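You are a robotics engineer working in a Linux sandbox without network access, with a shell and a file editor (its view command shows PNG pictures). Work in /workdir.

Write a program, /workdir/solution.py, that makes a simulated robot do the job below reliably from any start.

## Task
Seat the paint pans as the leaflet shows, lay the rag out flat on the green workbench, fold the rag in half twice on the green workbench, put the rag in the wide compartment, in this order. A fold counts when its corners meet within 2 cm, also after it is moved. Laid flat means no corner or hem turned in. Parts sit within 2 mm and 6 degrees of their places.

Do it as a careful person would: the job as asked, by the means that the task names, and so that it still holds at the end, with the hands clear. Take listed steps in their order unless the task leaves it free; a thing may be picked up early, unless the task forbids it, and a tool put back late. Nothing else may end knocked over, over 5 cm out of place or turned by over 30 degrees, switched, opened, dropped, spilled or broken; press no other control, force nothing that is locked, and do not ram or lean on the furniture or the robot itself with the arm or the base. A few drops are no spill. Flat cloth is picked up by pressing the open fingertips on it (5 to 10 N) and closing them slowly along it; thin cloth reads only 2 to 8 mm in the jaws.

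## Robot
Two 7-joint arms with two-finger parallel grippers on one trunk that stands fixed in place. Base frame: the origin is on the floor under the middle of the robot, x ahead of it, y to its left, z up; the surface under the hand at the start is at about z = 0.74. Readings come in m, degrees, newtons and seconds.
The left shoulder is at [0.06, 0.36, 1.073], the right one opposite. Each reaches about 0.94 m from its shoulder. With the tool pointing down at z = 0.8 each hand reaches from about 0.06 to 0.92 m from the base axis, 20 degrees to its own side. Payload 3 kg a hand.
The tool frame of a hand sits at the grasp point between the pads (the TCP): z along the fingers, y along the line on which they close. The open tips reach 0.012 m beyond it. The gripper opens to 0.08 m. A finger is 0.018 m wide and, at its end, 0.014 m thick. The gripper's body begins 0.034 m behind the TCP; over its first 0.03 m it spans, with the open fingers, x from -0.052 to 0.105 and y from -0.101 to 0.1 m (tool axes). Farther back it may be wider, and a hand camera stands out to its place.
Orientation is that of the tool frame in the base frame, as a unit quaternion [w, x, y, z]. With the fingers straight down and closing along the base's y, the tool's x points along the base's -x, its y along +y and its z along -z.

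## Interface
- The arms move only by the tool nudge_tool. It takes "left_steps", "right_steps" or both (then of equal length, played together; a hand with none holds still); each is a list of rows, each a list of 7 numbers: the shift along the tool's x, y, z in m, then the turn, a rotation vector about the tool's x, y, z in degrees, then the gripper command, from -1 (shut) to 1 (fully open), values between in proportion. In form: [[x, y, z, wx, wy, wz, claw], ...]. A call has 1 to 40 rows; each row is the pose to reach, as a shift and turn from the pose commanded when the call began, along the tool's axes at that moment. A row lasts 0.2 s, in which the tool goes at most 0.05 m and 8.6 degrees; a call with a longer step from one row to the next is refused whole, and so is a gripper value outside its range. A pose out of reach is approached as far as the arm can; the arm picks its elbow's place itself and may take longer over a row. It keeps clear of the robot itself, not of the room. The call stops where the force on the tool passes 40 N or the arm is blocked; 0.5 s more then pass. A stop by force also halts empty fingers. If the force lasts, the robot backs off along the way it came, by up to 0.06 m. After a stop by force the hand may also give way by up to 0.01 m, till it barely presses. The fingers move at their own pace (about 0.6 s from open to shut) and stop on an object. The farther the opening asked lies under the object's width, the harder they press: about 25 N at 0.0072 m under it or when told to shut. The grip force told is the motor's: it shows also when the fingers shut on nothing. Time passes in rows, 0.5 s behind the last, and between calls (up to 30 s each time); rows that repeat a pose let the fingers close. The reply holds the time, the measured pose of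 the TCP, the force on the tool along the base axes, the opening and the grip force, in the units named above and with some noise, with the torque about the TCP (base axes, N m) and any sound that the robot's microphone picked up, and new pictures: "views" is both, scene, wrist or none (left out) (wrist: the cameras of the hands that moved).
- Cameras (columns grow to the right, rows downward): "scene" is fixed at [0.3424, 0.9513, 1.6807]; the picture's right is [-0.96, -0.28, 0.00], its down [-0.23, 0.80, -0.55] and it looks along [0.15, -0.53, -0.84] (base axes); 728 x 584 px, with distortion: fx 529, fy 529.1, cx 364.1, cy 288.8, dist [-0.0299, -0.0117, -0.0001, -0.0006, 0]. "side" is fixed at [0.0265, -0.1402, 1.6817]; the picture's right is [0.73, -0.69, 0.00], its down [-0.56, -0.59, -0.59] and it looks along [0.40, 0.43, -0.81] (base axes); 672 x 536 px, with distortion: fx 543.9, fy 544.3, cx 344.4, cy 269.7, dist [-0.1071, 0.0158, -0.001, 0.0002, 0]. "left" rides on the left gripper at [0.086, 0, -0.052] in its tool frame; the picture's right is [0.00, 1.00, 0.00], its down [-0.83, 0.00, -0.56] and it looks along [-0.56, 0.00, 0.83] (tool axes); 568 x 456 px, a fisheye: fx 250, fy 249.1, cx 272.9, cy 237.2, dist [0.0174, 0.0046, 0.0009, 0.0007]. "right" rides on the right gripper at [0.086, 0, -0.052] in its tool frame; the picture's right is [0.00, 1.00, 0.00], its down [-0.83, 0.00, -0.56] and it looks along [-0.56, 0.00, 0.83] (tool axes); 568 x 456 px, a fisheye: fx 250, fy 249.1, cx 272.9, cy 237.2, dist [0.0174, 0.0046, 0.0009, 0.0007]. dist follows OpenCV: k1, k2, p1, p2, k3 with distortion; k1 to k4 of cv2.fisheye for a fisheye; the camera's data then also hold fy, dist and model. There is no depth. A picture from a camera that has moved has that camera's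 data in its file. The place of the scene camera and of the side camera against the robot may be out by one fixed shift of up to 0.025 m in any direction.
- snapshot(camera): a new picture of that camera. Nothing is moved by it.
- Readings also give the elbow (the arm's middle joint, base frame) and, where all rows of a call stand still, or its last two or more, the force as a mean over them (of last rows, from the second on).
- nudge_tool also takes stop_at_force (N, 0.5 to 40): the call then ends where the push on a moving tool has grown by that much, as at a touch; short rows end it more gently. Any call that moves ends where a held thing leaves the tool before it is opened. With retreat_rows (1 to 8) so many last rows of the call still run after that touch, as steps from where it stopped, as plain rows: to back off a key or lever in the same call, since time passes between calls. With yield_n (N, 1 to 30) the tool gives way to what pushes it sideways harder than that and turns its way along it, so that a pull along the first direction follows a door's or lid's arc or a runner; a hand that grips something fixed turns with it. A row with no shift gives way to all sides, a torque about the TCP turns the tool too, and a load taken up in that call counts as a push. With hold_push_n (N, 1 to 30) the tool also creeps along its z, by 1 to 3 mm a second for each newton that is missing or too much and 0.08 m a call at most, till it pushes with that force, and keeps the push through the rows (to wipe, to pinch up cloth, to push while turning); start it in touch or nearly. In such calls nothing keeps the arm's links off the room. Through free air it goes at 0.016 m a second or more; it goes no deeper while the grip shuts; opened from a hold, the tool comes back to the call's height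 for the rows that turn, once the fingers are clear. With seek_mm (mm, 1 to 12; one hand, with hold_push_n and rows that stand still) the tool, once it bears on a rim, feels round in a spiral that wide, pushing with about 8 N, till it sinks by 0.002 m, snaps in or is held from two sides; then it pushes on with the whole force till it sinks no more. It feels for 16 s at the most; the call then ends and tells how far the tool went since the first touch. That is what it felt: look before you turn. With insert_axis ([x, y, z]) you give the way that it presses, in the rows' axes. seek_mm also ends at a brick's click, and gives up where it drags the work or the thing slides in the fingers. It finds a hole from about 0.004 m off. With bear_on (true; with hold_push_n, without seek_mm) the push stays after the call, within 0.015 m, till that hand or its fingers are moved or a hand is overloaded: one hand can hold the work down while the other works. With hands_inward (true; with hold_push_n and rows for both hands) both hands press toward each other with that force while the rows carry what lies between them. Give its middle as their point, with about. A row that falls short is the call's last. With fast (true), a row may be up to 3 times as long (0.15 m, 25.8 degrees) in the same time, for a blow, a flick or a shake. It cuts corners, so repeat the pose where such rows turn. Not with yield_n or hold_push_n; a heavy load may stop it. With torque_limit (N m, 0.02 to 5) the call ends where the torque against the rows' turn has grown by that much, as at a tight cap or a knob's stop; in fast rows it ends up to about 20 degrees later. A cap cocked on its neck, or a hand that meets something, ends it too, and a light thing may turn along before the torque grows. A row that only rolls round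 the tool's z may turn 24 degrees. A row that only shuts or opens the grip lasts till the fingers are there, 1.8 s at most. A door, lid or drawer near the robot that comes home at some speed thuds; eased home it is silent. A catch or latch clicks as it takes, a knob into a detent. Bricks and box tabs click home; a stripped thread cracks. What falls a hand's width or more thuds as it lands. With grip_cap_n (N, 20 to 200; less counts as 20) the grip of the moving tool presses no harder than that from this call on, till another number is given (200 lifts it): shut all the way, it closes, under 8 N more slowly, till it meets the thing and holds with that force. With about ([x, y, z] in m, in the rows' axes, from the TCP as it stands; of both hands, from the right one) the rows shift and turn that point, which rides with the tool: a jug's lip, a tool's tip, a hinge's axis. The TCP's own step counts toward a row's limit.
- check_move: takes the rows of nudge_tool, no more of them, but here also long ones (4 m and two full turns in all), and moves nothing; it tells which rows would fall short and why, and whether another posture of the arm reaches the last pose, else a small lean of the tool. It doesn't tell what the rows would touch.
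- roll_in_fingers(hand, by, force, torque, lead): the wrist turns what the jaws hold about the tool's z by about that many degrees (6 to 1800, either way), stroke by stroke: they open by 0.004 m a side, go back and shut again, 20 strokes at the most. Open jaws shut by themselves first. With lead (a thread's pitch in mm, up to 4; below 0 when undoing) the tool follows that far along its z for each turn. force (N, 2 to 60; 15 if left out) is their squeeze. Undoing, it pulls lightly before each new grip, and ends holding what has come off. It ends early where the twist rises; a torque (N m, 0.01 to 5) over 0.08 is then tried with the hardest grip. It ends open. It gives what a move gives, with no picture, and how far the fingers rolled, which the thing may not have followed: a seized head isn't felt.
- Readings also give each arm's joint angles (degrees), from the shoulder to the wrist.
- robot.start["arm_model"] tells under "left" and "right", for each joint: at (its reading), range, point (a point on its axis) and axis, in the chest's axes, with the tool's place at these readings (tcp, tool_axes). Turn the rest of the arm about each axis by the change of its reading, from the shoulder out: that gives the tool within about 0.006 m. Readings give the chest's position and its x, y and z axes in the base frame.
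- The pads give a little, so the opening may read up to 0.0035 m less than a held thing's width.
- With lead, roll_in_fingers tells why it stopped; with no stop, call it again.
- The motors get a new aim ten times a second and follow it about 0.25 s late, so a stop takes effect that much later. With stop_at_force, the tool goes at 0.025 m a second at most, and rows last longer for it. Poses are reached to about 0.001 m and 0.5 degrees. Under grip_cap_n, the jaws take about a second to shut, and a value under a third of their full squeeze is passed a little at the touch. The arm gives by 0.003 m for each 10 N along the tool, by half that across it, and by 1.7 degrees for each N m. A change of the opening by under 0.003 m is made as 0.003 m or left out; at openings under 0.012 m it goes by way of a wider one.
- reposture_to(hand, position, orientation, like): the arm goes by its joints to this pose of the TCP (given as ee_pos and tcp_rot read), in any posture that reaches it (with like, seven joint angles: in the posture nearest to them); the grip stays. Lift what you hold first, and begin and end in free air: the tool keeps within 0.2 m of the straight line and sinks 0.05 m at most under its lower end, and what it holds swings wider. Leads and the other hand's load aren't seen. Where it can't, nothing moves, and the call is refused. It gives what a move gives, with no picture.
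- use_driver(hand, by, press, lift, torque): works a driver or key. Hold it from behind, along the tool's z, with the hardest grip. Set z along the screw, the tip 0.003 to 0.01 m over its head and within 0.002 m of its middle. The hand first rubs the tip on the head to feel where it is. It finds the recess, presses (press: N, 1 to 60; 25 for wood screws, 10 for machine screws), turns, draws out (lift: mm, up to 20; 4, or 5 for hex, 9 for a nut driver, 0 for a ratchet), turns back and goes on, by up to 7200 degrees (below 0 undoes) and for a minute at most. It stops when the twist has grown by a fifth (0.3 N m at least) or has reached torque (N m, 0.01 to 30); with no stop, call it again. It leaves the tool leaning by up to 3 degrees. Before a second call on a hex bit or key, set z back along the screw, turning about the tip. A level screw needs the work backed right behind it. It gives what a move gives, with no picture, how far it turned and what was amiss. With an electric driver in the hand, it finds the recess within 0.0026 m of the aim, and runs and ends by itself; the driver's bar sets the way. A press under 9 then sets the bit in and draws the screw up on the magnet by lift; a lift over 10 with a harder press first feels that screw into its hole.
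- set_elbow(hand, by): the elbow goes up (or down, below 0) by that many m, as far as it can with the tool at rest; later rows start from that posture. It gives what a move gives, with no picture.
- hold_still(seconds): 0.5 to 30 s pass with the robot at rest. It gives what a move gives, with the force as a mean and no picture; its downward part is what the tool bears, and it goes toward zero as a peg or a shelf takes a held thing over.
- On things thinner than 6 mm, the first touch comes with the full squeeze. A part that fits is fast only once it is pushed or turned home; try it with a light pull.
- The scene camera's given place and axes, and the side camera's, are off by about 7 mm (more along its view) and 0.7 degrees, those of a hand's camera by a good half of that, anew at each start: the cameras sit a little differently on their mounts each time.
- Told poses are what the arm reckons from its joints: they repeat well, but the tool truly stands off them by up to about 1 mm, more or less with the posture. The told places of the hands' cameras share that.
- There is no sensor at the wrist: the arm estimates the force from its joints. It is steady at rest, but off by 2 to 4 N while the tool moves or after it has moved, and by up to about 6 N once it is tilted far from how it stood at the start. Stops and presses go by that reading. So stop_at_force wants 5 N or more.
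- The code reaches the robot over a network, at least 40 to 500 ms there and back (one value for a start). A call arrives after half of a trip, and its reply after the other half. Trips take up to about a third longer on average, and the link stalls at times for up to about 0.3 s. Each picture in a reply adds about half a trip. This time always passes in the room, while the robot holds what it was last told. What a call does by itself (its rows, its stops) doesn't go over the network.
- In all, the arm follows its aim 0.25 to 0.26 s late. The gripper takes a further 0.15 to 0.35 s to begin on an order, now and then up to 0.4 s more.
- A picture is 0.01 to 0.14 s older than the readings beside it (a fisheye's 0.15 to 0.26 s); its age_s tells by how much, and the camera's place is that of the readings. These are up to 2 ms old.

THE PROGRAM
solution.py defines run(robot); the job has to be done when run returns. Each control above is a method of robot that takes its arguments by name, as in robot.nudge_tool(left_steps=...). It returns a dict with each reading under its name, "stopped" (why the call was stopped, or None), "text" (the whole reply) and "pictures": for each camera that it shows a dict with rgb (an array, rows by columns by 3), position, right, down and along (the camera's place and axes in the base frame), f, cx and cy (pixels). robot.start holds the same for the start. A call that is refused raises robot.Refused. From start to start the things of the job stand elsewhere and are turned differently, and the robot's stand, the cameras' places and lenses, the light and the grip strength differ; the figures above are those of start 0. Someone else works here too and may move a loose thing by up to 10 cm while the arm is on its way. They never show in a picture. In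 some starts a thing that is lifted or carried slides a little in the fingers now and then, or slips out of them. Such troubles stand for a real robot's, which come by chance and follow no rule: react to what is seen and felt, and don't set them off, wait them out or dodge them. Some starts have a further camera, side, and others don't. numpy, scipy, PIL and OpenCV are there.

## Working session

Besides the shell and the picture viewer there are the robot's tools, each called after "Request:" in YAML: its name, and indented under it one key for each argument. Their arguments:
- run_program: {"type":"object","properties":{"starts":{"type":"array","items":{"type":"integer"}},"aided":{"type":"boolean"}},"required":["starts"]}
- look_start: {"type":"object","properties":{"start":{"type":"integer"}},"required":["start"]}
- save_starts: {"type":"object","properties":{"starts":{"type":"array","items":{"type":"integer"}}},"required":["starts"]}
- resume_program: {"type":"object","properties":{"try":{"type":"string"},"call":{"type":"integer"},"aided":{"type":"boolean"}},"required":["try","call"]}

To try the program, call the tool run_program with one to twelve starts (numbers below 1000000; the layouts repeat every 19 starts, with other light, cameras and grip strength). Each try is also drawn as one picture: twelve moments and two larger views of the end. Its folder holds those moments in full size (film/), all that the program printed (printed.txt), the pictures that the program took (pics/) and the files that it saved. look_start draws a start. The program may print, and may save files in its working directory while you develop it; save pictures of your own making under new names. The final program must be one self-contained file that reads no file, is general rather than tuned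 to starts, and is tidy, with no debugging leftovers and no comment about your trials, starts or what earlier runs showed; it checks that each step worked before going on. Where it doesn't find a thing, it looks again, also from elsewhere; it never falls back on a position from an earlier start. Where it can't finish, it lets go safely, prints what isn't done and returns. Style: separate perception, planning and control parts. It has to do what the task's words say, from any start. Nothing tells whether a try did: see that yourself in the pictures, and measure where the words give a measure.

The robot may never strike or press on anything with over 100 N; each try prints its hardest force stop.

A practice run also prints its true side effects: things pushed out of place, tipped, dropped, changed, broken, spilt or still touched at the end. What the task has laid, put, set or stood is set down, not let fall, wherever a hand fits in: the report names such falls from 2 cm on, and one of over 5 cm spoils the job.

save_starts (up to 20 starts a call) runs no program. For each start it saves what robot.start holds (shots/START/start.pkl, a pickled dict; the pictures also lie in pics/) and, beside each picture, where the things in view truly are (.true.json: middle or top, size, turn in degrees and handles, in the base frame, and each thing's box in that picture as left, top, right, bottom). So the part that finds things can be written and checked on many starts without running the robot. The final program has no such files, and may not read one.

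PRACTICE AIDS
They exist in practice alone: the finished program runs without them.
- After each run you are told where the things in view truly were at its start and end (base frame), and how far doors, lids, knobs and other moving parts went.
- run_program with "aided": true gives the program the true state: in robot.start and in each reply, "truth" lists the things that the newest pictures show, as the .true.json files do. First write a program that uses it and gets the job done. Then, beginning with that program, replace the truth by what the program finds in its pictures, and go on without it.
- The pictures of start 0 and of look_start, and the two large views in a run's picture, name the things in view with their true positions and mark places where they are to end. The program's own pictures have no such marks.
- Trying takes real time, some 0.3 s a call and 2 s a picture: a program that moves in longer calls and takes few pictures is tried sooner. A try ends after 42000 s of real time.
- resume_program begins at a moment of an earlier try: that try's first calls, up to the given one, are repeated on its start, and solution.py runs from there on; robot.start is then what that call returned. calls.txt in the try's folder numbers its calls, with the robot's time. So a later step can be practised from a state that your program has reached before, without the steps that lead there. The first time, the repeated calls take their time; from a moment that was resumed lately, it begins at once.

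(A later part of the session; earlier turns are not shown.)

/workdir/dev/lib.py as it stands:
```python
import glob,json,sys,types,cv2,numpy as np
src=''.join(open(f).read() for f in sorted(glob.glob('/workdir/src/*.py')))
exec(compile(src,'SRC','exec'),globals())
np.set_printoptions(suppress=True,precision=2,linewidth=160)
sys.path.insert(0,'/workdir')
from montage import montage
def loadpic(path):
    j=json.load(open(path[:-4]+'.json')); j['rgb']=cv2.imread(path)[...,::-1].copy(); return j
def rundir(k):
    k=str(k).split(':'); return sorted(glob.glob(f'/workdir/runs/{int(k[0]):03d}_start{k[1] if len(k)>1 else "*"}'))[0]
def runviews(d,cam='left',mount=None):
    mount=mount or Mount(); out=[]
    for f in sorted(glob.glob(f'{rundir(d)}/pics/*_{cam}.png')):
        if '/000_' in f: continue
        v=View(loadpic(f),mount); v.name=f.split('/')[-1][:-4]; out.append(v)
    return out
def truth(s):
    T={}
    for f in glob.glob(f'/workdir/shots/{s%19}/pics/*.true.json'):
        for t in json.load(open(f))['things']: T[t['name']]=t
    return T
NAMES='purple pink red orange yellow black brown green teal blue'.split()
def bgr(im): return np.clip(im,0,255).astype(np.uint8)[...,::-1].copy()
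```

```bash
cd /workdir && cat src/a_head.py src/b_geometry.py src/h_plan_rag.py src/k_arms.py src/n_rag.py
```

```text
"""Seats the paint pans, then lays out, folds and stows the rag.

Parts: geometry, perception, planning, control, and the job that ties them together.
Lengths are in metres, angles in degrees, and places in the base frame unless said otherwise.
"""
from dataclasses import dataclass, replace
from itertools import permutations, product

import cv2
import numpy as np
from scipy import ndimage
from scipy.optimize import least_squares, linear_sum_assignment
from scipy.spatial.transform import Rotation

# The robot.
BENCH_GUESS = 0.74
MAX_OPENING = 0.08
TIP_REACH = 0.012
WRIST_LENGTH = 0.207
FINGER_WIDTH = 0.018
FINGER_PROFILE = ((0.0, 0.014), (0.015, 0.014), (0.031, 0.026), (0.046, 0.026))  # height, thickness
BODY_SPANS = (((-0.052, 0.035), (-0.101, 0.101)), ((0.035, 0.105), (-0.045, 0.045)))  # x, y
CAMERA_PLACE = np.array([0.086, 0.0, -0.052])
CAMERA_AXIS = np.array([-0.563, 0.0, 0.826])

# A pan, in a frame on the middle of its top face with x along its length.
PAN_SIZE = np.array([0.046, 0.028, 0.014])
PAINT_HALF = np.array([0.02125, 0.0123])

# The paint set, in the frame of the tray: on its top face, amid the swatches, x toward the leaflet.
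# Each well lies behind the swatch of its colour; they are listed in the leaflet's order.
SWATCH_HALF = np.array([0.0061, 0.0128])
SWATCHES = np.array([[x, 0.034 * k, 0.0] for x in (0.051, -0.051) for k in range(-2, 3)])
WELLS = SWATCHES + [0.0348, 0.0001, 0.0]
WELL_HALF = np.array([0.0236, 0.0146])
TRAY_LOW, TRAY_HIGH = np.array([-0.084, -0.089]), np.array([0.144, 0.089])
BENCH_LEVEL, BOARD_LEVEL, FLOOR_LEVEL, RIM_LEVEL = -0.0205, -0.0115, -0.0055, 0.0125
COMPARTMENT_MIDDLE = np.array([0.030, 0.2105, FLOOR_LEVEL])
COMPARTMENT_HALF = np.array([0.113, 0.112])
BOARD = (np.array([-0.227, -0.1325, BENCH_LEVEL]), np.array([0.163, 0.3675, BOARD_LEVEL]))
BOX = (np.array([-0.0925, -0.0975, BOARD_LEVEL]), np.array([0.1525, 0.3325, RIM_LEVEL]))
RAIL_WIDTH, RAIL_LEVEL, WALL = 0.012, 0.0005, 0.009

# The rag.
RAG_SIDE = 0.315


class Unfinished(Exception):
    """A step could not be done."""


# ======================================================================================
# Geometry
# ======================================================================================

UP = np.array([0.0, 0.0, 1.0])


def length(vector):
    return float(np.linalg.norm(vector))


def unit(vector):
    return np.asarray(vector, float) / (length(vector) + 1e-12)


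def heading(vector):
    return float(np.degrees(np.arctan2(vector[1], vector[0])))


def toward(angle):
    return np.array([np.cos(np.radians(angle)), np.sin(np.radians(angle))])


def square_to(vector):
    return np.array([-vector[1], vector[0]])


def at_height(point, z):
    return np.array([point[0], point[1], z])


def wrapped(angle, middle=0.0, period=360.0):
    """The angle, changed by whole periods, that lies nearest to middle."""
    return (angle - middle + period / 2) % period - period / 2 + middle


def turned(rotation_vector):
    return Rotation.from_rotvec(rotation_vector, degrees=True).as_matrix()


@dataclass(frozen=True)
class Frame:
    """A place and three axes, which are the columns of a matrix."""
    origin: np.ndarray
    axes: np.ndarray

    @staticmethod
    def level(origin, yaw):
        return Frame(np.asarray(origin, float), turned(UP * yaw))

    @property
    def yaw(self):
        return heading(self.axes[:, 0])

    @property
    def tilt(self):
        return float(np.degrees(np.arccos(min(1.0, abs(self.axes[2, 2])))))

    def to_base(self, points):
        return self.origin + np.asarray(points) @ self.axes.T

    def to_local(self, points):
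        return (np.asarray(points) - self.origin) @ self.axes

    def moved(self, shift, turn=(0.0, 0.0, 0.0)):
        """This frame shifted and turned along its own axes."""
        return Frame(self.to_base(shift), self.axes @ turned(turn))

    def carrying(self, other):
        return Frame(self.to_base(other.origin), self.axes @ other.axes)

    def inverse(self):
        return Frame(-self.origin @ self.axes, self.axes.T)


@dataclass(frozen=True)
class Pose:
    """A pose of a hand. At yaw 0 it closes along y and its camera looks along x.

    The yaw is not wrapped, so it also tells which way round the wrist has turned. The lean is
    a level vector: the direction in which the top of the hand leans, and by how many degrees.
    An opening of None leaves the fingers as they are.
    """
    position: np.ndarray
    yaw: float
    lean: tuple = (0.0, 0.0)
    opening: float = None

    @staticmethod
    def of(frame, near_yaw, opening=None):
        back = -frame.axes[:, 2]
        lean = unit(back[:2]) * frame.tilt
        upright = turned([lean[1], -lean[0], 0.0]) @ frame.axes
        return Pose(frame.origin, wrapped(heading(-upright[:, 0]), near_yaw), lean, opening)

    @property
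    def frame(self):
        upright = turned(UP * self.yaw) @ np.diag([-1.0, 1.0, -1.0])
        return Frame(np.asarray(self.position, float), turned([-self.lean[1], self.lean[0], 0.0]) @ upright)

    def shifted(self, shift):
        return replace(self, position=self.position + np.asarray(shift))

    def backed(self, distance):
        return self.shifted(-distance * self.frame.axes[:, 2])

    def at(self, z):
        return replace(self, position=at_height(self.position, z))

    def opened(self, opening):
        return replace(self, opening=opening)

    def blend(self, other, share):
        def mix(a, b):
            return np.asarray(a) + (np.asarray(b) - np.asarray(a)) * share
        return Pose(mix(self.position, other.position), float(mix(self.yaw, other.yaw)),
                    mix(self.lean, other.lean), other.opening)


# ======================================================================================
# Planning: the rag
# ======================================================================================

# Ways of laying hanging cloth down. Each station: advance, height of the TCP over the bench, lean.
# They set out shallowly, so that the lower end is drawn along and does not tuck under.
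CORNER_LAY = ((0.0, 0.39, 0), (0.08, 0.33, 0), (0.36, 0.05, 0), (0.39, 0.025, 0))
HEM_LAY = ((0.0, 0.32, 0), (0.01, 0.295, 0), (0.11, 0.26, 0), (0.21, 0.16, 0), (0.34, 0.05, 0), (0.37, 0.025, 0))


def overhead(point, height, yaw=0.0):
    """The pose whose camera looks straight down on a point, with the fingers out of the way."""
    pose = Pose(np.zeros(3), yaw, 16 * toward(yaw), MAX_OPENING)
    return pose.shifted(point + UP * height - pose.frame.to_base(CAMERA_PLACE))


def within_reach(hand, shoulder, pose, period=360.0):
    """The pose with its yaw in the wrist's range, or None if the arm can't take it."""
    offset = (pose.position - shoulder)[:2]
    easiest = heading(offset) + (-45 if hand == "left" else 45)
    yaw = wrapped(pose.yaw, easiest, period)
    return replace(pose, yaw=yaw) if abs(yaw - easiest) < 148 and 0.3 < length(offset) < 0.8 else None


def hands_apart(poses):
    """The gap between the bodies of the two grippers."""
    left, right = poses.values()
    return min(float(Block(a.frame, (-0.052, -0.101, -0.1), (0.105, 0.101, -0.034)).distance(
        b.frame.to_base(hand_points(MAX_OPENING))).min()) for a, b in ((left, right), (right, left)))


@dataclass(frozen=True)
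class Hold:
    """Both hands facing each other across a middle. At angle 0 the left one is on the +y side.

    The splay leans them apart; the lean tips both along the direction of the angle.
    """
    middle: np.ndarray
    angle: float
    half: float
    splay: float = 0.0
    lean: float = 0.0

    def poses(self, opening=None):
        forward = toward(self.angle)
        across = square_to(forward)
        return {hand: Pose(self.middle + at_height(side * self.half * across, 0.0), self.angle - 90 * side,
                           self.lean * forward + side * self.splay * across, opening)
                for hand, side in (("left", 1), ("right", -1))}

    def at(self, z):
        return replace(self, middle=at_height(self.middle, z))

    def swung_to(self, other):
        """The holds on the way to another one, close enough to keep the hands' distance."""
        count = 1 + int(abs(other.angle - self.angle) / 12)
        return [replace(other, middle=self.middle + (other.middle - self.middle) * share,
                        angle=self.angle + (other.angle - self.angle) * share) for share in np.arange(1, count + 1) / count]

    def laying(self, stations, way, bench):
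        """The holds that lay the cloth from here, forward if way is 1 and backward if it is -1."""
        return [replace(self, middle=at_height(self.middle[:2] + way * advance * toward(self.angle), bench + height),
                        lean=way * lean) for advance, height, lean in stations]


def paths_of(holds, opening=None):
    return {hand: [hold.poses(opening)[hand] for hold in holds] for hand in ("left", "right")}


@dataclass(frozen=True)
class Pinch:
    """Where one hand or both take the rag, and on which side of them its free edge lies."""
    poses: dict
    outward: np.ndarray
    score: float


def tip_pinches(corner, shoulders, z):
    """Ways for one hand to take a corner, closing along its middle line."""
    pose = Pose(at_height(corner.point + 0.036 * corner.inward, z), heading(corner.inward) + 90, opening=0.046)
    for hand, shoulder in shoulders.items():
        reached = within_reach(hand, shoulder, pose, period=180)
        if reached is not None:
            ease = 1 - 0.1 * length((pose.position - shoulder)[:2])
            yield Pinch({hand: reached}, -corner.inward, (corner.trust + 0.02) * ease)


def hem_pose(corner, other, z):
    """The pose that takes a corner closing across the side that leads toward the other one."""
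    along = max(corner.sides, key=lambda side: side @ (other.point - corner.point))
    inward = square_to(along) * np.sign(square_to(along) @ corner.inward)
    setback = max(0.022, 0.005 + 0.048 / np.tan(np.radians(np.clip(corner.angle, 45, 89))))
    return Pose(at_height(corner.point + setback * along + 0.027 * inward, z), heading(along), opening=0.042), inward


def hem_pinch(left, right, shoulders, z):
    """The way to take two corners as the ends of one hem, or None."""
    line, span = unit(left.point - right.point), length(left.point - right.point)
    (left_pose, left_in), (right_pose, right_in) = hem_pose(left, right, z), hem_pose(right, left, z)
    angle = wrapped(heading(line) - 90)
    if not 0.17 < span < RAG_SIDE + 0.03 or abs(angle) > 100:
        return None
    poses = {hand: within_reach(hand, shoulders[hand], pose) for hand, pose in (("left", left_pose), ("right", right_pose))}
    if None in poses.values() or hands_apart(poses) < 0.015:
        return None
    askew = np.array([wrapped(left_pose.yaw - angle + 90), wrapped(right_pose.yaw - angle - 90)])
    fit = np.exp(-(askew @ askew) / 55 ** 2 - (max(0.0, RAG_SIDE - 0.012 - span) / 0.11) ** 2 - (angle / 400) ** 2)
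    if left_in @ right_in < 0:
        fit *= 0.3
    return Pinch(poses, -unit(left_in + right_in), float(fit * np.sqrt((left.trust + 0.02) * (right.trust + 0.02))))


def plan_opening(cloth, shoulders, z, last_outward):
    """The pinch most likely to open the rag further: by a hem if one shows, else by a corner.

    Of like hems the one is preferred that hung free the last time, since that lands clean.
    """
    corners = cloth.corners()
    hems = [hem_pinch(a, b, shoulders, z) for a, b in permutations(corners, 2)]
    hems = [pinch for pinch in hems if pinch is not None and pinch.score > 0.25]
    if hems:
        return max(hems, key=lambda pinch: pinch.score * (1 - 0.15 * (pinch.outward @ last_outward)))
    tips = [pinch for corner in corners for pinch in tip_pinches(corner, shoulders, z)]
    return max(tips, key=lambda pinch: pinch.score * (1 - 0.3 * (pinch.outward @ last_outward)), default=None)


def is_flat(cloth):
    """Whether the outline is the whole square, with no corner or hem turned in."""
    quad = cloth.quad()
    sides = np.linalg.norm(quad - np.roll(quad, 1, axis=0), axis=1)
    diagonals = np.linalg.norm(quad[:2] - quad[2:], axis=1)
    return sides.min() > RAG_SIDE - 0.014 and diagonals.min() > 2 ** 0.5 * RAG_SIDE - 0.016 and cloth.size > 0.93 * RAG_SIDE ** 2


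# ======================================================================================
# Control: the arms
# ======================================================================================

class Arms:
    """Moves the hands through poses and keeps the latest readings."""

    ROW_SHIFT, ROW_TURN, CALL_ROWS, CALL_TURN = 0.045, 8.0, 40, 150.0

    def __init__(self, robot):
        self.robot = robot
        self.reading = robot.start
        self.yaws = {"left": 0.0, "right": 0.0}
        self.openings = {hand: min(self.width(hand), MAX_OPENING) for hand in self.yaws}
        self.mounts = {hand: Mount() for hand in self.yaws}
        chest = Frame(np.array(robot.start["chest position"]), np.array(robot.start["chest axes"]).T)
        self.shoulders = {hand: chest.to_base(robot.start["arm_model"][hand]["point"][0]) for hand in self.yaws}

    def pose(self, hand):
        w, x, y, z = self.reading[hand + "_tcp_rot"]
        frame = Frame(np.array(self.reading[hand + "_ee_pos"], float), Rotation.from_quat([x, y, z, w]).as_matrix())
        return Pose.of(frame, self.yaws[hand])

    def width(self, hand):
        return self.reading[hand + "_gripper_width"]

    def look(self, hand):
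        return View(self.robot.snapshot(camera=hand)["pictures"][hand], self.mounts[hand])

    def is_at(self, hand, pose, distance=0.006, angle=3.0):
        now = self.pose(hand)
        return length(now.position - pose.position) < distance and self._angle(now, pose) < angle

    def go(self, hand, *path, **options):
        return self.follow({hand: path}, **options)

    def follow(self, paths, step=ROW_SHIFT, rest=0, **options):
        """Takes each hand along its poses, all in step, then rests for so many rows.

        Gives False if the robot stopped on the way or fell short of it.
        """
        hands = list(paths)
        stations = list(zip(*paths.values()))
        stations += stations[-1:] * rest
        while stations:
            starts = [self.pose(hand) for hand in hands]
            rows = self._rows(starts, stations, step)
            turns = [max(map(self._angle, starts, row)) for row in rows[:self.CALL_ROWS]]
            count = next((k for k, turn in enumerate(turns) if turn > self.CALL_TURN), len(turns))
            steps = {hand + "_steps": [self._encode(hand, start, row[k]) for row in rows[:count]]
                     for k, (hand, start) in enumerate(zip(hands, starts))}
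            self.reading = self.robot.nudge_tool(**steps, **options)
            for hand, start, end in zip(hands, starts, rows[count - 1]):
                self.yaws[hand] = (start.yaw + end.yaw) / 2
                self.yaws[hand] = self.pose(hand).yaw
            short = any(length(self.pose(hand).position - end.position) > 0.03 for hand, end in zip(hands, rows[count - 1]))
            if self.reading["stopped"] or short:
                return False
            stations = rows[count:]
        return True

    def grip(self, hands, opening, rows=2, **options):
        """Sets the opening while the hands stand still."""
        return self.follow({hand: [self.pose(hand).opened(opening)] * rows for hand in hands}, **options)

    def slide(self, hand, position, **options):
        """Shifts a hand without turning it, which is the most exact way to move it."""
        return self.go(hand, replace(self.pose(hand), position=position), **options)

    def is_wound(self, hand):
        """Whether the shoulder or the forearm has twisted far round."""
        joints = self.reading[hand + "_joint angles"]
        return abs(joints[2]) > 85 or abs(joints[4]) > 110

    def unwind(self, hand, pose):
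        """Goes by the joints to a pose in free air, with the elbow up and the arm untwisted."""
        now = self.pose(hand)
        self.go(hand, now.shifted(at_height(0.3 * (pose.position - now.position), 0.0)).at(pose.position[2]))
        mirror = 1 if hand == "left" else -1
        azimuth = heading(pose.position - self.shoulders[hand])
        x, y, z, w = map(float, Rotation.from_matrix(pose.frame.axes).as_quat())
        like = [-mirror * azimuth, 5.0, 0.0, 140.0, 0.0, 35.0, float(mirror * (pose.yaw - azimuth))]
        try:
            self.reading = self.robot.reposture_to(hand=hand, position=[*map(float, pose.position)],
                                                   orientation=[w, x, y, z], like=like)
        except self.robot.Refused:
            return
        self.yaws[hand] = pose.yaw

    def _rows(self, starts, stations, step):
        rows = []
        for ends in stations:
            count = max(max(length(b.position - a.position) / step, self._sweep(a, b) / self.ROW_TURN)
                        for a, b in zip(starts, ends))
            count = max(1, int(np.ceil(count - 1e-6)))
            rows += [[a.blend(b, k / count) for a, b in zip(starts, ends)] for k in range(1, count + 1)]
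            starts = ends
        return rows

    def _encode(self, hand, start, pose):
        if pose.opening is not None:
            self.openings[hand] = float(np.clip(pose.opening, 0.0, MAX_OPENING))
        change = start.frame.inverse().carrying(pose.frame)
        turn = Rotation.from_matrix(change.axes).as_rotvec(degrees=True)
        return [*map(float, change.origin), *map(float, turn), 2 * self.openings[hand] / MAX_OPENING - 1]

    @staticmethod
    def _sweep(a, b):
        """No less than the angle through which a hand turns on its way between two poses."""
        leaning = np.radians(max(length(a.lean), length(b.lean)))
        bend, twist = length(np.subtract(b.lean, a.lean)), abs(b.yaw - a.yaw)
        return float(np.sqrt(bend ** 2 + twist ** 2 + bend * twist * leaning))

    @staticmethod
    def _angle(a, b):
        return float(np.degrees(Rotation.from_matrix(a.frame.axes.T @ b.frame.axes).magnitude()))


# ======================================================================================
# Control: the rag
# ======================================================================================

class RagWork:
    """Opens the rag out on the bench, folds it twice and lays it in the wide compartment."""

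    TOUCH_HEIGHT = 0.019
    LEAST_HOLD = 0.0013

    def __init__(self, arms, board):
        self.arms, self.board = arms, board
        self.bench = None
        self.spot = None

    # Moving and looking.

    def bench_place(self, from_front, height=0.0):
        """A point on the middle line of the free part of the bench."""
        return self.bench.place(self.bench.low[0] + from_front, self.bench.low[1] / 2) + UP * height

    def travel(self, goals, lowest=0.12):
        """Takes empty hands to their poses by way of a height that clears the rag."""
        paths = {}
        for hand, goal in goals.items():
            now, safe = self.arms.pose(hand), self.board.origin[2] + BENCH_LEVEL + lowest
            if self.arms.is_wound(hand):
                self.arms.unwind(hand, self.aside(hand))
                now = self.arms.pose(hand)
            paths[hand] = [now.at(max(now.position[2], safe)), goal.at(max(goal.position[2], safe)), goal]
        self.arms.follow(paths, rest=2)
        return all(self.arms.is_at(hand, goal) for hand, goal in goals.items())

    def aside(self, hand):
        """A pose in which a hand is out of the other's way and out of its pictures."""
        side = 1 if hand == "left" else -1
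        return Pose(self.board.to_base([-0.1, BOARD[0][1] - 0.25 + 0.36 * side, 0.26]), -30.0 * side)

    def view_from(self, pose):
        right = self.aside("right")
        self.travel({"left": pose} if self.arms.is_at("right", right, 0.03, 10) else {"left": pose, "right": right})
        return self.arms.look("left")

    def locate_bench(self):
        for x in (-0.08, 0.05, -0.15):
            view = self.view_from(overhead(self.board.to_base([x, BOARD[0][1] - 0.25, BENCH_LEVEL]), 0.42))
            self.bench = find_bench(view, self.board)
            if self.bench is not None:
                self.spot = self.bench_place(0.24)
                return
        raise Unfinished("the free part of the workbench was not found")

    def look(self, height=0.4):
        """Sees the whole rag from straight above."""
        elsewhere = iter((0.24, 0.42, 0.12))
        for _ in range(6):
            cloth = Cloth(self.view_from(overhead(self.spot, height)), self.bench)
            if cloth.outline is None:
                self.spot, height = self.bench_place(next(elsewhere, 0.24)), 0.44
                continue
            offset = length(cloth.middle - self.spot[:2])
            self.spot = at_height(cloth.middle, self.bench.z)
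            if offset < (0.02 if cloth.cut_off else 0.06):
                return cloth
        raise Unfinished("the rag was not found on the workbench")

    # Handling.

    def holds(self, hands):
        return all(self.arms.width(hand) > self.LEAST_HOLD for hand in hands)

    def pinch(self, poses, push=7):
        """Presses the open fingers on the cloth and shuts them. Tells whether all hands hold it."""
        arms = self.arms
        if not self.travel({hand: pose.shifted(UP * 0.07) for hand, pose in poses.items()}):
            return False
        arms.follow({hand: [pose] for hand, pose in poses.items()}, step=0.025)
        arms.grip(poses, None, rows=7, hold_push_n=push)
        arms.grip(poses, 0.0, hold_push_n=push, grip_cap_n=60)
        return self.holds(poses)

    def spread(self, hands, forward, opening):
        """Lets go on the bench so that the fingers smooth their pleat out toward the free edge."""
        arms = self.arms
        arms.grip(hands, 0.0, rows=6, hold_push_n=5)
        arms.follow({hand: [arms.pose(hand).shifted(at_height(forward * width / 2, 0.0)).opened(width)
                            for width in np.linspace(0.012, opening, 8)] for hand in hands}, rest=2, hold_push_n=5)
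        arms.follow({hand: [arms.pose(hand).shifted(UP * 0.08)] for hand in hands}, step=0.025)

    def let_go(self, hands):
        arms = self.arms
        arms.grip(hands, 0.05)
        arms.follow({hand: [arms.pose(hand).shifted(UP * 0.08)] for hand in hands}, step=0.025)

    # Opening the rag out.

    def lay_flat(self):
        outward = np.zeros(2)
        for _ in range(8):
            cloth = self.look()
            if is_flat(cloth):
                return cloth
            pinch = plan_opening(cloth, self.arms.shoulders, self.bench.z + self.TOUCH_HEIGHT, outward)
            if pinch is None:
                raise Unfinished("the rag lies out of reach")
            if not self.pinch(pinch.poses):
                self.let_go(pinch.poses)
                outward = pinch.outward
            elif len(pinch.poses) == 1:
                outward = self.lay_by_corner(pinch)
            else:
                outward = self.lay_by_hem(pinch)
        raise Unfinished("the rag does not lie flat")

    def lay_by_corner(self, pinch):
        """Hangs the rag from one hand and draws it out along the bench. Gives the way it was drawn."""
        arms, (hand,) = self.arms, pinch.poses
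        pose, start, forward = arms.pose(hand), self.bench_place(0.07), toward(self.board.yaw)
        yaw = pose.yaw + wrapped(self.board.yaw - heading(pinch.outward))
        hanging = within_reach(hand, arms.shoulders[hand], Pose(start, yaw))
        path = [Pose(at_height(start[:2] + advance * forward, start[2] + height), hanging.yaw if hanging else yaw)
                for advance, height, _ in CORNER_LAY]
        arms.go(hand, pose.shifted(UP * 0.05), pose.blend(path[0], 0.3).at(path[0].position[2]), path[0], step=0.035, rest=5)
        if self.holds([hand]):
            arms.go(hand, *path[1:], step=0.022)
        if self.holds([hand]):
            self.spread([hand], forward, 0.05)
        self.spot = self.bench_place(0.28)
        return forward

    def lay_by_hem(self, pinch):
        """Hangs the rag from both hands and draws it out, free edge first. Gives the way it was drawn."""
        arms, bench = self.arms, self.bench.z
        left, right = (arms.pose(hand).position for hand in ("left", "right"))
        taken = Hold((left + right) / 2, wrapped(heading(left - right) - 90), length((left - right)[:2]) / 2)
        way = 1 if pinch.outward @ toward(taken.angle) > 0 else -1
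        hanging = replace(taken, middle=self.bench_place(0.04 if way > 0 else 0.465, HEM_LAY[0][1]), angle=self.board.yaw)
        arms.follow({hand: [arms.pose(hand).shifted(UP * 0.05)] for hand in pinch.poses}, step=0.025)
        lifted = taken.at(bench + 0.27)
        arms.follow(paths_of([lifted] + lifted.swung_to(replace(hanging, middle=self.bench_place(0.24, 0.32)))), step=0.03)
        hanging = replace(hanging, half=self.tauten(replace(hanging, middle=self.bench_place(0.24, 0.32))))
        holds = hanging.laying(HEM_LAY, way, bench)
        arms.follow(paths_of(holds[:1]), step=0.025, rest=5)
        arms.follow(paths_of(holds[1:3]), step=0.015)
        arms.follow(paths_of(holds[3:]), step=0.02)
        self.spread(pinch.poses, way * toward(hanging.angle), 0.05)
        self.spot = self.bench_place(0.25)
        return way * toward(hanging.angle)

    def tauten(self, hold):
        """Draws the hands apart till the hem is straight. Gives half of their distance."""
        straight = RAG_SIDE / 2 - 0.022
        if hold.half > straight - 0.004:
            return hold.half
        if self.arms.follow(paths_of([replace(hold, half=straight)]), step=0.005, stop_at_force=6):
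            return straight
        return length(self.arms.pose("left").position - self.arms.pose("right").position) / 2 - 0.003
```

```bash
cd /workdir && cat src/e_rag.py src/c_view.py; cat dev/hooks_rag.py dev/r1.py looks.py dev/ragdraw.py
```

```text
# ======================================================================================
# Perception: the bench and the rag
# ======================================================================================

@dataclass(frozen=True)
class Area:
    """A level rectangle, between two corners in a frame."""
    frame: Frame
    low: np.ndarray
    high: np.ndarray

    @property
    def z(self):
        return float(self.frame.origin[2])

    def place(self, x, y):
        return self.frame.to_base([x, y, 0.0])

    def holds(self, points, margin=0.0):
        local = self.frame.to_local(points)[..., :2]
        return ((local > self.low + margin) & (local < self.high - margin)).all(-1)


def warmth(image):
    """Below zero for the green bench, above zero for cream cloth and wood."""
    return (2 * image[..., 0] - image[..., 1] - image[..., 2]) / (image.sum(-1) + 10)


def disc(radius):
    return cv2.getStructuringElement(cv2.MORPH_ELLIPSE, (2 * radius + 1,) * 2)


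def largest_patch(mask):
    labels, count = ndimage.label(mask)
    return labels == 1 + np.bincount(labels.ravel(), minlength=2)[1:].argmax() if count else mask


def find_bench(view, board):
    """The free part of the bench's top beside the paint board, or None."""
    frame = board.moved([0.0, BOARD[0][1], BENCH_LEVEL])
    grid = Grid(frame.to_base([0.0, -0.3, 0.0]), 0.55, frame.origin[2], 0.003)
    points = grid.points()
    local = frame.to_local(points)
    image = view.colours(points)
    green = (image[..., 1] > 1.08 * image[..., 0]) & (image[..., 1] > 0.98 * image[..., 2])
    green = (green & view.shows(points) & (local[..., 1] < 0)).astype(np.uint8)
    green = largest_patch(cv2.morphologyEx(green, cv2.MORPH_OPEN, disc(3)) > 0)
    if green.sum() * grid.step ** 2 < 0.1:
        return None
    return Area(frame, np.percentile(local[green, :2], 0.3, axis=0), np.array([local[green, 0].max(), 0.0]))


@dataclass(frozen=True)
class Corner:
    """A point of the rag's outline, with the directions in which its two sides leave it.

    Its trust, from 0 to 1, tells how much it looks like a true corner that lies open.
    """
    point: np.ndarray
    sides: np.ndarray
    trust: float

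    @property
    def inward(self):
        return unit(self.sides.sum(0))

    @property
    def angle(self):
        return float(np.degrees(np.arccos(np.clip(self.sides[0] @ self.sides[1], -1, 1))))


class Cloth:
    """The rag as one picture from above shows it, laid onto a level just over the bench."""

    STEP = 0.001

    def __init__(self, view, area, thickness=0.002):
        self.grid = Grid(view.camera.origin, 0.4, area.z + thickness, self.STEP)
        points = self.grid.points()
        image = view.colours(points)
        local = view.camera.to_local(points)
        seen = view.shows(points) & (local[..., 1] < 0.3 * local[..., 2]) & area.holds(points, 0.004)
        warm = cv2.GaussianBlur(warmth(image), (0, 0), 1.0)
        bench = seen & (warm <= np.percentile(warm[seen], 35))
        mask = (seen & (warm > np.median(warm[bench]) + 0.115)).astype(np.uint8)
        mask = largest_patch(cv2.morphologyEx(mask, cv2.MORPH_OPEN, disc(2)) > 0).astype(np.uint8)
        self.mask = self._sharpened(mask, image[..., 0], seen)
        red = (image[..., 0] - image[..., 1]) / (image.sum(-1) + 10)
        self.stripes = self.mask & (red > 0.085)
        self.size = float(self.mask.sum()) * self.STEP ** 2
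        self.cut_off = bool((cv2.dilate(self.mask.astype(np.uint8), disc(3)).astype(bool) & ~seen).any())
        outlines = cv2.findContours(self.mask.astype(np.uint8), cv2.RETR_EXTERNAL, cv2.CHAIN_APPROX_NONE)[0]
        self.outline = self._resampled(max(outlines, key=len)[:, 0, ::-1]) if self.size > 0.002 else None

    @property
    def middle(self):
        return self.grid.place(ndimage.center_of_mass(self.mask))[:2]

    @staticmethod
    def _sharpened(mask, shade, seen):
        """Mends the notches of paint stains, and puts the edge midway between cloth and bench."""
        def local_mean(weights, spread):
            weights = weights.astype(np.float32)
            return cv2.GaussianBlur(shade * weights, (0, 0), spread) / (cv2.GaussianBlur(weights, (0, 0), spread) + 1e-6)

        hull = cv2.morphologyEx(mask, cv2.MORPH_CLOSE, disc(18))
        core, near = cv2.erode(mask, disc(3)) > 0, cv2.dilate(hull, disc(3)) > 0
        cloth, bench = local_mean(core, 12), local_mean(seen & ~near, 12)
        mask = core | (near & seen & (shade > bench + 0.42 * (cloth - bench)))
        return ndimage.binary_fill_holes(largest_patch(cv2.morphologyEx(mask.astype(np.uint8), cv2.MORPH_OPEN, disc(1)) > 0))

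    def _resampled(self, cells):
        """The outline as points a step apart."""
        points = ndimage.gaussian_filter1d(self.grid.place(cells)[:, :2], 1.5, axis=0, mode="wrap")
        way = np.concatenate([[0.0], np.cumsum(np.linalg.norm(np.diff(points, axis=0), axis=1))])
        return np.transpose([np.interp(np.arange(0, way[-1], self.STEP), way, values) for values in points.T])

    def covers(self, points):
        return float(self.grid.read(self.mask, np.asarray(points)).mean())

    def corners(self):
        """The places where the outline juts out."""
        ahead, behind = (np.roll(self.outline, shift, axis=0) - self.outline for shift in (-28, 28))
        sharpness = (ahead * behind).sum(1) / np.linalg.norm(ahead, axis=1) / np.linalg.norm(behind, axis=1)
        juts = self.grid.read(self.mask, self.outline + (ahead + behind) / 4) > 0.5
        sharpness = np.where(juts, sharpness, -1.0)
        peaks = (sharpness == ndimage.maximum_filter1d(sharpness, 41, mode="wrap")) & (sharpness > -0.75)
        return [self._corner(index) for index in np.flatnonzero(peaks)]

    def _corner(self, index):
        middles, sides, bends = [], [], []
        for way in (1, -1):
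            run = self.outline.take(index + way * np.arange(5, 46), axis=0, mode="wrap")
            _, spreads, axes = np.linalg.svd(run - run.mean(0))
            middles.append(run.mean(0))
            sides.append(axes[0] * np.sign(axes[0] @ (run[-1] - run[0])))
            bends.append(spreads[1] / np.sqrt(len(run)))
        point = self.outline[index]
        steps = np.linalg.lstsq(np.transpose([sides[0], -sides[1]]), middles[1] - middles[0], rcond=None)[0]
        crossing = middles[0] + steps[0] * sides[0]
        blunt = length(crossing - point)
        corner = Corner(crossing if blunt < 0.006 else point, np.array(sides), 0.0)
        square = np.exp(-(max(0.0, corner.angle - 92, 0.5 * (84 - corner.angle)) / 16) ** 2)
        crisp = np.exp(-(max(bends) / 0.003) ** 2 - (max(0.0, blunt - 0.003) / 0.008) ** 2)
        stripe = max(self._stripe_along(corner.point, a, b) for a, b in (sides, sides[::-1]))
        return replace(corner, trust=float(square * crisp * (0.35 + 0.65 * stripe)))

    def _stripe_along(self, point, side, other):
        """How fully a stripe runs beside this side of a corner, as it does along a hem."""
        across = unit(other - (other @ side) * side)
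        spots = (point + np.linspace(0.012, 0.045, 12)[:, None, None] * side
                 + np.linspace(0.006, 0.05, 45)[:, None] * across)
        red = self.grid.read(self.stripes, spots) > 0.5
        return float((red[:, 8:32].any(1) & ~red[:, :4].any(1)).mean())

    def box(self):
        """The corners of the least rectangle round the rag."""
        return cv2.boxPoints(cv2.minAreaRect((self.outline * 1000).astype(np.float32))).astype(float) / 1000

    def quad(self):
        """The four points of the outline that lie farthest toward the corners of its box, in turn."""
        box = self.box()
        ways = [unit(box[k] - box[k - 1]) + unit(box[k] - box[(k + 1) % 4]) for k in range(4)]
        return np.array([self.outline[(self.outline @ way).argmax()] + 0.0007 * way for way in ways])


# ======================================================================================
# Perception: pictures
# ======================================================================================

class Mount:
    """How far a camera sits off its told pose: a shift and a turn along its own axes."""

    def __init__(self):
        self.error = np.zeros(6)


class View:
    """A picture from a hand's fisheye camera, with the means to relate it to places."""

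    def __init__(self, picture, mount):
        self.rgb = np.asarray(picture["rgb"], np.float32)
        left, _, right = np.linalg.svd(np.array([picture[key] for key in ("right", "down", "along")], float).T)
        self.told = Frame(np.array(picture["position"], float), left @ right)
        self.focal = np.array([picture["f"], picture.get("fy", picture["f"])])
        self.middle = np.array([picture["cx"], picture["cy"]])
        self.lens = np.array([*picture.get("dist", [0.0] * 4)[3::-1], 1.0])
        self.mount = mount

    @property
    def camera(self):
        return self.told.moved(self.mount.error[:3], self.mount.error[3:])

    def project(self, points):
        local = self.camera.to_local(points)
        radius = np.hypot(local[..., 0], local[..., 1]) + 1e-12
        angle = np.arctan2(radius, local[..., 2])
        spread = angle * np.polyval(self.lens, angle ** 2) / radius
        return local[..., :2] * spread[..., None] * self.focal + self.middle

    def rays(self, pixels):
        flat = (np.asarray(pixels, float) - self.middle) / self.focal
        radius = np.linalg.norm(flat, axis=-1, keepdims=True) + 1e-12
        angle = radius
        for _ in range(5):
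            angle = radius / np.polyval(self.lens, angle ** 2)
        return np.concatenate([flat * np.sin(angle) / radius, np.cos(angle)], -1) @ self.camera.axes.T

    def on_plane(self, pixels, frame):
        """Where the rays of these pixels meet the frame's xy plane, in that frame."""
        eye, rays = frame.to_local(self.camera.origin), self.rays(pixels) @ frame.axes
        return eye - rays * (eye[2] / rays[..., 2:])

    def colours(self, points):
        pixels = self.project(points).astype(np.float32)
        rows = pixels.reshape(-1, pixels.shape[-2], 2)
        return cv2.remap(self.rgb, rows[..., 0], rows[..., 1], cv2.INTER_CUBIC).reshape(*pixels.shape[:-1], 3)

    def shows(self, points):
        """Whether the points lie within the picture and above the gripper's body in it."""
        pixels = self.project(points)
        local = self.camera.to_local(points)
        height, width = self.rgb.shape[:2]
        return ((pixels > 2).all(-1) & (pixels < [width - 3, height - 3]).all(-1)
                & (np.linalg.norm((pixels - self.middle) / self.focal, axis=-1) < 1.1)
                & (local[..., 1] < 0.85 * local[..., 2]))


class Grid:
    """A level raster: its rows run along x and its columns along y."""

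    def __init__(self, middle, half, z, step):
        self.step, self.z = step, z
        self.corner = np.asarray(middle[:2], float) - half
        self.shape = tuple(np.round(2 * np.broadcast_to(half, 2) / step).astype(int))

    def points(self):
        return self.place(np.moveaxis(np.indices(self.shape), 0, -1))

    def place(self, cells):
        flat = self.corner + np.asarray(cells, float) * self.step
        return np.concatenate([flat, np.full(flat.shape[:-1] + (1,), self.z)], -1)

    def cell(self, points):
        return (np.asarray(points)[..., :2] - self.corner) / self.step

    def read(self, image, points):
        cells = np.moveaxis(self.cell(points), -1, 0)
        return ndimage.map_coordinates(image.astype(np.float32), cells.reshape(2, -1), order=1).reshape(cells.shape[1:])
def _sp(p): return f"{np.round(p.position*1e3).astype(int)} y{p.yaw:.0f}"
_LOOKS=[]
def _rt():
    t=TRUTH.get('rag'); return (None,None,None) if not t else (np.array(t['own_corners']),t['lies_open'],t['top_z'])
def _meet():
    c=_rt()[0]
    return '' if c is None else 'd01 %.0f d32 %.0f d03 %.0f d12 %.0f d02 %.0f d13 %.0f'%tuple(1000*np.linalg.norm(c[i]-c[j]) for i,j in[(0,1),(3,2),(0,3),(1,2),(0,2),(1,3)])
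_ci=Cloth.__init__
def _cinit(s,view,*a,**k): _ci(s,view,*a,**k); s.view=view
Cloth.__init__=_cinit
def _save(s,c,tag):
    v=c.view; _LOOKS.append(dict(rgb=v.rgb.astype(np.uint8),told=(v.told.origin,v.told.axes),focal=v.focal,middle=v.middle,lens=v.lens,err=v.mount.error,
      bench=(s.bench.frame.origin,s.bench.frame.axes,s.bench.low,s.bench.high),truth=_rt(),call=CALLS[0],tag=tag,pinch=[]))
    _pickle.dump(_LOOKS,open('looks.pkl','wb'))
def _lk(s,c,*a):
    _save(s,c,'look'); q=c.quad(); t=_rt()
    log('look',len(_LOOKS)-1,'size %.2f'%(c.size/.315**2),'sides',np.round(np.linalg.norm(q-np.roll(q,1,0),axis=1)*1e3).astype(int),'cut' if c.cut_off else '','open',t[1],t[2],_meet() if t[1] and (t[1]>.85 or c.size/.315**2<.56) and 'FOLD' in globals() else '','t',s.arms.reading['clock'])
traced(RagWork,'look',_lk)
def _pb(s,poses,*a):
    c=_rt()[0]; s._d=''
    if _LOOKS: _LOOKS[-1]['pinch']=[p.position for p in poses.values()]; _pickle.dump(_LOOKS,open('looks.pkl','wb'))
    if c is not None:
        for p in poses.values():
            d=np.linalg.norm(c[:,:2]-p.position[:2],axis=1); s._d+=' c%d@%.0f'%(d.argmin(),d.min()*1e3)
traced(RagWork,'pinch',lambda s,r,poses,*a: log('  pinch',r,*[f"{h[0]} {_sp(p)} w{s.arms.width(h)*1e3:.1f} z{s.arms.pose(h).position[2]*1e3:.0f}" for h,p in poses.items()],s._d),_pb)
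traced(RagWork,'tauten',lambda s,r,h: log('  taut %.0f->%.0f'%(h.half*2e3,r*2e3),'w',s.arms.width('left'),s.arms.width('right')))
traced(RagWork,'spread',None,lambda s,hands,*a: log('  spread w',[s.arms.width(h) for h in hands]))
traced(RagWork,'travel',lambda s,r,g,*a: r or log('TRAVEL FAILED',[(h,_sp(p),_sp(s.arms.pose(h))) for h,p in g.items()]))
traced(RagWork,'locate_bench',lambda s,r: log('bench',s.bench.place(*s.bench.low),s.bench.place(*s.bench.high)))
traced(Arms,'unwind',lambda s,r,h,p: log('UNWIND',h,s.reading[h+'_joint angles']))
def _setup(robot):
    robot=_Spy(robot); arms=Arms(robot); w=PanWork(arms,'left')
    arms.go('right',Pose(np.array([.45,-.2,1.02]),0.)); w.locate_tray()
    r=RagWork(arms,w.board); r.locate_bench(); return arms,w,r
def run(robot):
    arms,w,r=_setup(robot)
    try: r.lay_flat()
    except Unfinished as e: print(e)
    log('done',arms.reading['clock'],'real %.0f'%(_time.time()-_T0))
# looks.py cols scale RUN:START[/a-b] ...
exec(open('/workdir/dev/lib.py').read()); exec(open('/workdir/dev/ragdraw.py').read())
ims=[]
for r in sys.argv[3:]:
    r,_,sel=r.partition('/'); Ls=list(enumerate(looks(r)))
    if sel:
        idx=[]
        for part in sel.split(','):
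            a,_,b=part.partition('-'); idx+=list(range(int(a),int(b or a)+1))
        Ls=[x for x in Ls if x[0] in idx]
    for i,L in Ls:
        c=Cloth(L['view'],L['area']); ims.append(draw(L['view'],c,L['truth'][0],f"{r}/{i} {L['truth'][1]}",half=.23,extra=[(p,(255,0,0)) for p in L['pinch']]))
montage(ims,'v/a.png',int(sys.argv[1]),float(sys.argv[2]))
def draw(view,cloth,truth=None,label='',half=.26,extra=None):
    c=cloth.middle if cloth.outline is not None else view.camera.origin[:2]
    g=Grid(c,half,cloth.grid.z,.001); im=bgr(view.colours(g.points()))
    P=lambda p: tuple(int(round(v)) for v in g.cell(np.asarray(p))[::-1])
    if cloth.outline is not None:
        for p in cloth.outline[::3]: cv2.circle(im,P(p),0,(255,255,0),-1)
        for k in cloth.corners():
            for s in k.sides: cv2.line(im,P(k.point),P(k.point+.03*s),(0,0,255),1)
            cv2.putText(im,'%.2f'%k.trust,P(k.point-.02*k.inward+[0,-.015]),0,.55,(0,255,255),2)
    if truth is not None:
        for i,t in enumerate(truth):
            q=view.on_plane(view.project(np.array(t)),Frame.level([0,0,g.z],0))
            cv2.circle(im,P(q),4,(255,0,255),-1); cv2.putText(im,'%d:%d'%(i,round((t[2]-.74)*1e3)),P(q+[.018,0,0]),0,.45,(255,0,255),1)
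    for p,col in extra or []: cv2.circle(im,P(p),7,col,2)
    cv2.putText(im,label,(4,18),0,.6,(255,255,255),2)
    return im[::-1,::-1].copy() if False else im
import pickle
def looks(run):
    out=[]
    for L in pickle.load(open(rundir(run)+'/looks.pkl','rb')):
        v=View.__new__(View); v.rgb=L['rgb'].astype(np.float32); v.told=Frame(*L['told']); v.focal=L['focal']; v.middle=L['middle']; v.lens=L['lens']; v.mount=Mount(); v.mount.error=L['err']
        b=L['bench']; L['view']=v; L['area']=Area(Frame(b[0],b[1]),b[2],b[3]); out.append(L)
    return out
```

```bash
cd /workdir && cat runs/026_start1/log.txt | cut -c1-220 | head -50; python looks.py 4 0.9 26:1
```

```text
[2] look 0 size 0.99 sides [315 317 314 304]  open 0.97 0.757  t 163.3
[2] start open 0.97 top 0.757 sides [303 313 316 313] diag [445 436] z [1 1 1 1]
[6]   pinch True l [479 188 759] y-89 w2.3 z754 r [483 -76 759] y91 w2.3 z754  c2@58 c1@58
[16] look 1 size 0.89 sides [301 266 315 300]  open 0.88 0.763  t 200.8
[16] == 0.026 0.052 0.052 0.02 press 0.03 open 0.88 top 0.763 sides [314 267 299 301] diag [423 412] z [1 1 1 1]
[18] UNWIND left [-6.7, -23.9, -0.3, 151.3, -0.4, 52.8, -36.6]
[22]   pinch True l [589 157 759] y-98 w2.7 z754 r [ 551 -103  759] y82 w2.5 z754  c3@48 c0@48
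[32] look 2 size 0.99 sides [314 313 306 314]  open 0.96 0.76  t 246.5
[32] == 0.026 0.04 0.046 0.012 press 0.025 open 0.96 top 0.76 sides [304 313 314 314] diag [440 441] z [1 1 1 1]
[36]   pinch False l [463 184 759] y-91 w1.1 z754 r [460 -78 759] y89 w2.3 z754  c2@37 c1@37
[42]   pinch True l [713 173 759] y-93 w3.8 z754 r [700 -89 759] y87 w2.3 z754  c3@37 c0@37
[54] look 3 size 1.01 sides [312 311 315 317]  open 1.0 0.746  t 306.1
[54] == 0.026 0.027 0.042 0 press 0.02 open 1.0 top 0.746 sides [313 310 312 316] diag [441 443] z [1 1 1 1]
[58]   pinch True l [489 170 759] y-90 w2.1 z754 r [488 -62 759] y90 w2.3 z754  c2@66 c1@66
[70] look 4 size 0.87 sides [256 313 280 316]  open 0.85 0.767  t 349.3
[70] == 0.04 0.052 0.052 0.02 press 0.03 open 0.85 top 0.767 sides [315 280 312 255] diag [409 414] z [1 1 1 1]
[74]   pinch True l [526 221 759] y-76 w2.3 z754 r [587 -35 759] y104 w6.3 z756  c3@58 c0@58
[86] look 5 size 0.91 sides [304 317 260 310]  open 0.89 0.769  t 391.3
[86] == 0.026 0.052 0.052 0.02 press 0.03 open 0.89 top 0.769 sides [308 259 316 304] diag [415 425] z [1 1 1 1]
```

View /workdir/v/a.png

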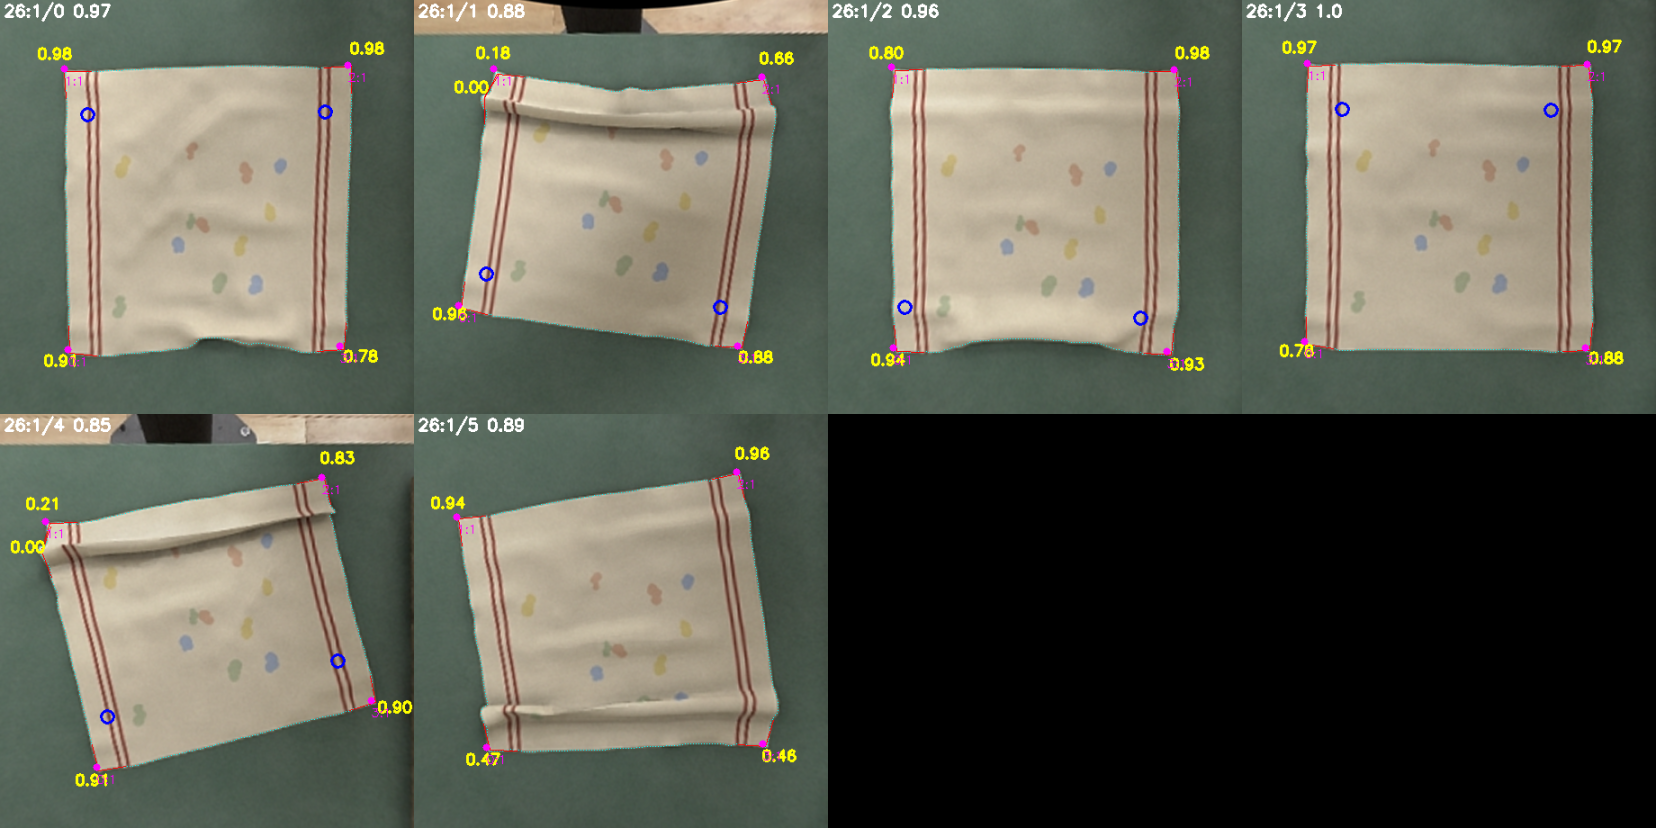

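```bash
cd /workdir; ls runs; python looks.py 6 0.6 $(ls -d runs/025_start* | sed 's/.*start/25:/')
```

```text
002_start1
003_start1
004_start1
005_start1
006_start1
007_start1
008_start1
009_start1
010_start1
011_start1
012_start1
013_start1
014_start1
015_start1
016_start1
017_start1
018_start1
018_start12
018_start6
019_start1
020_start1
021_start3
022_start1
023_start1
023_start3
024_start14
024_start18
024_start2
024_start3
024_start8
024_start9
025_start1
025_start14
025_start8
026_start1
```

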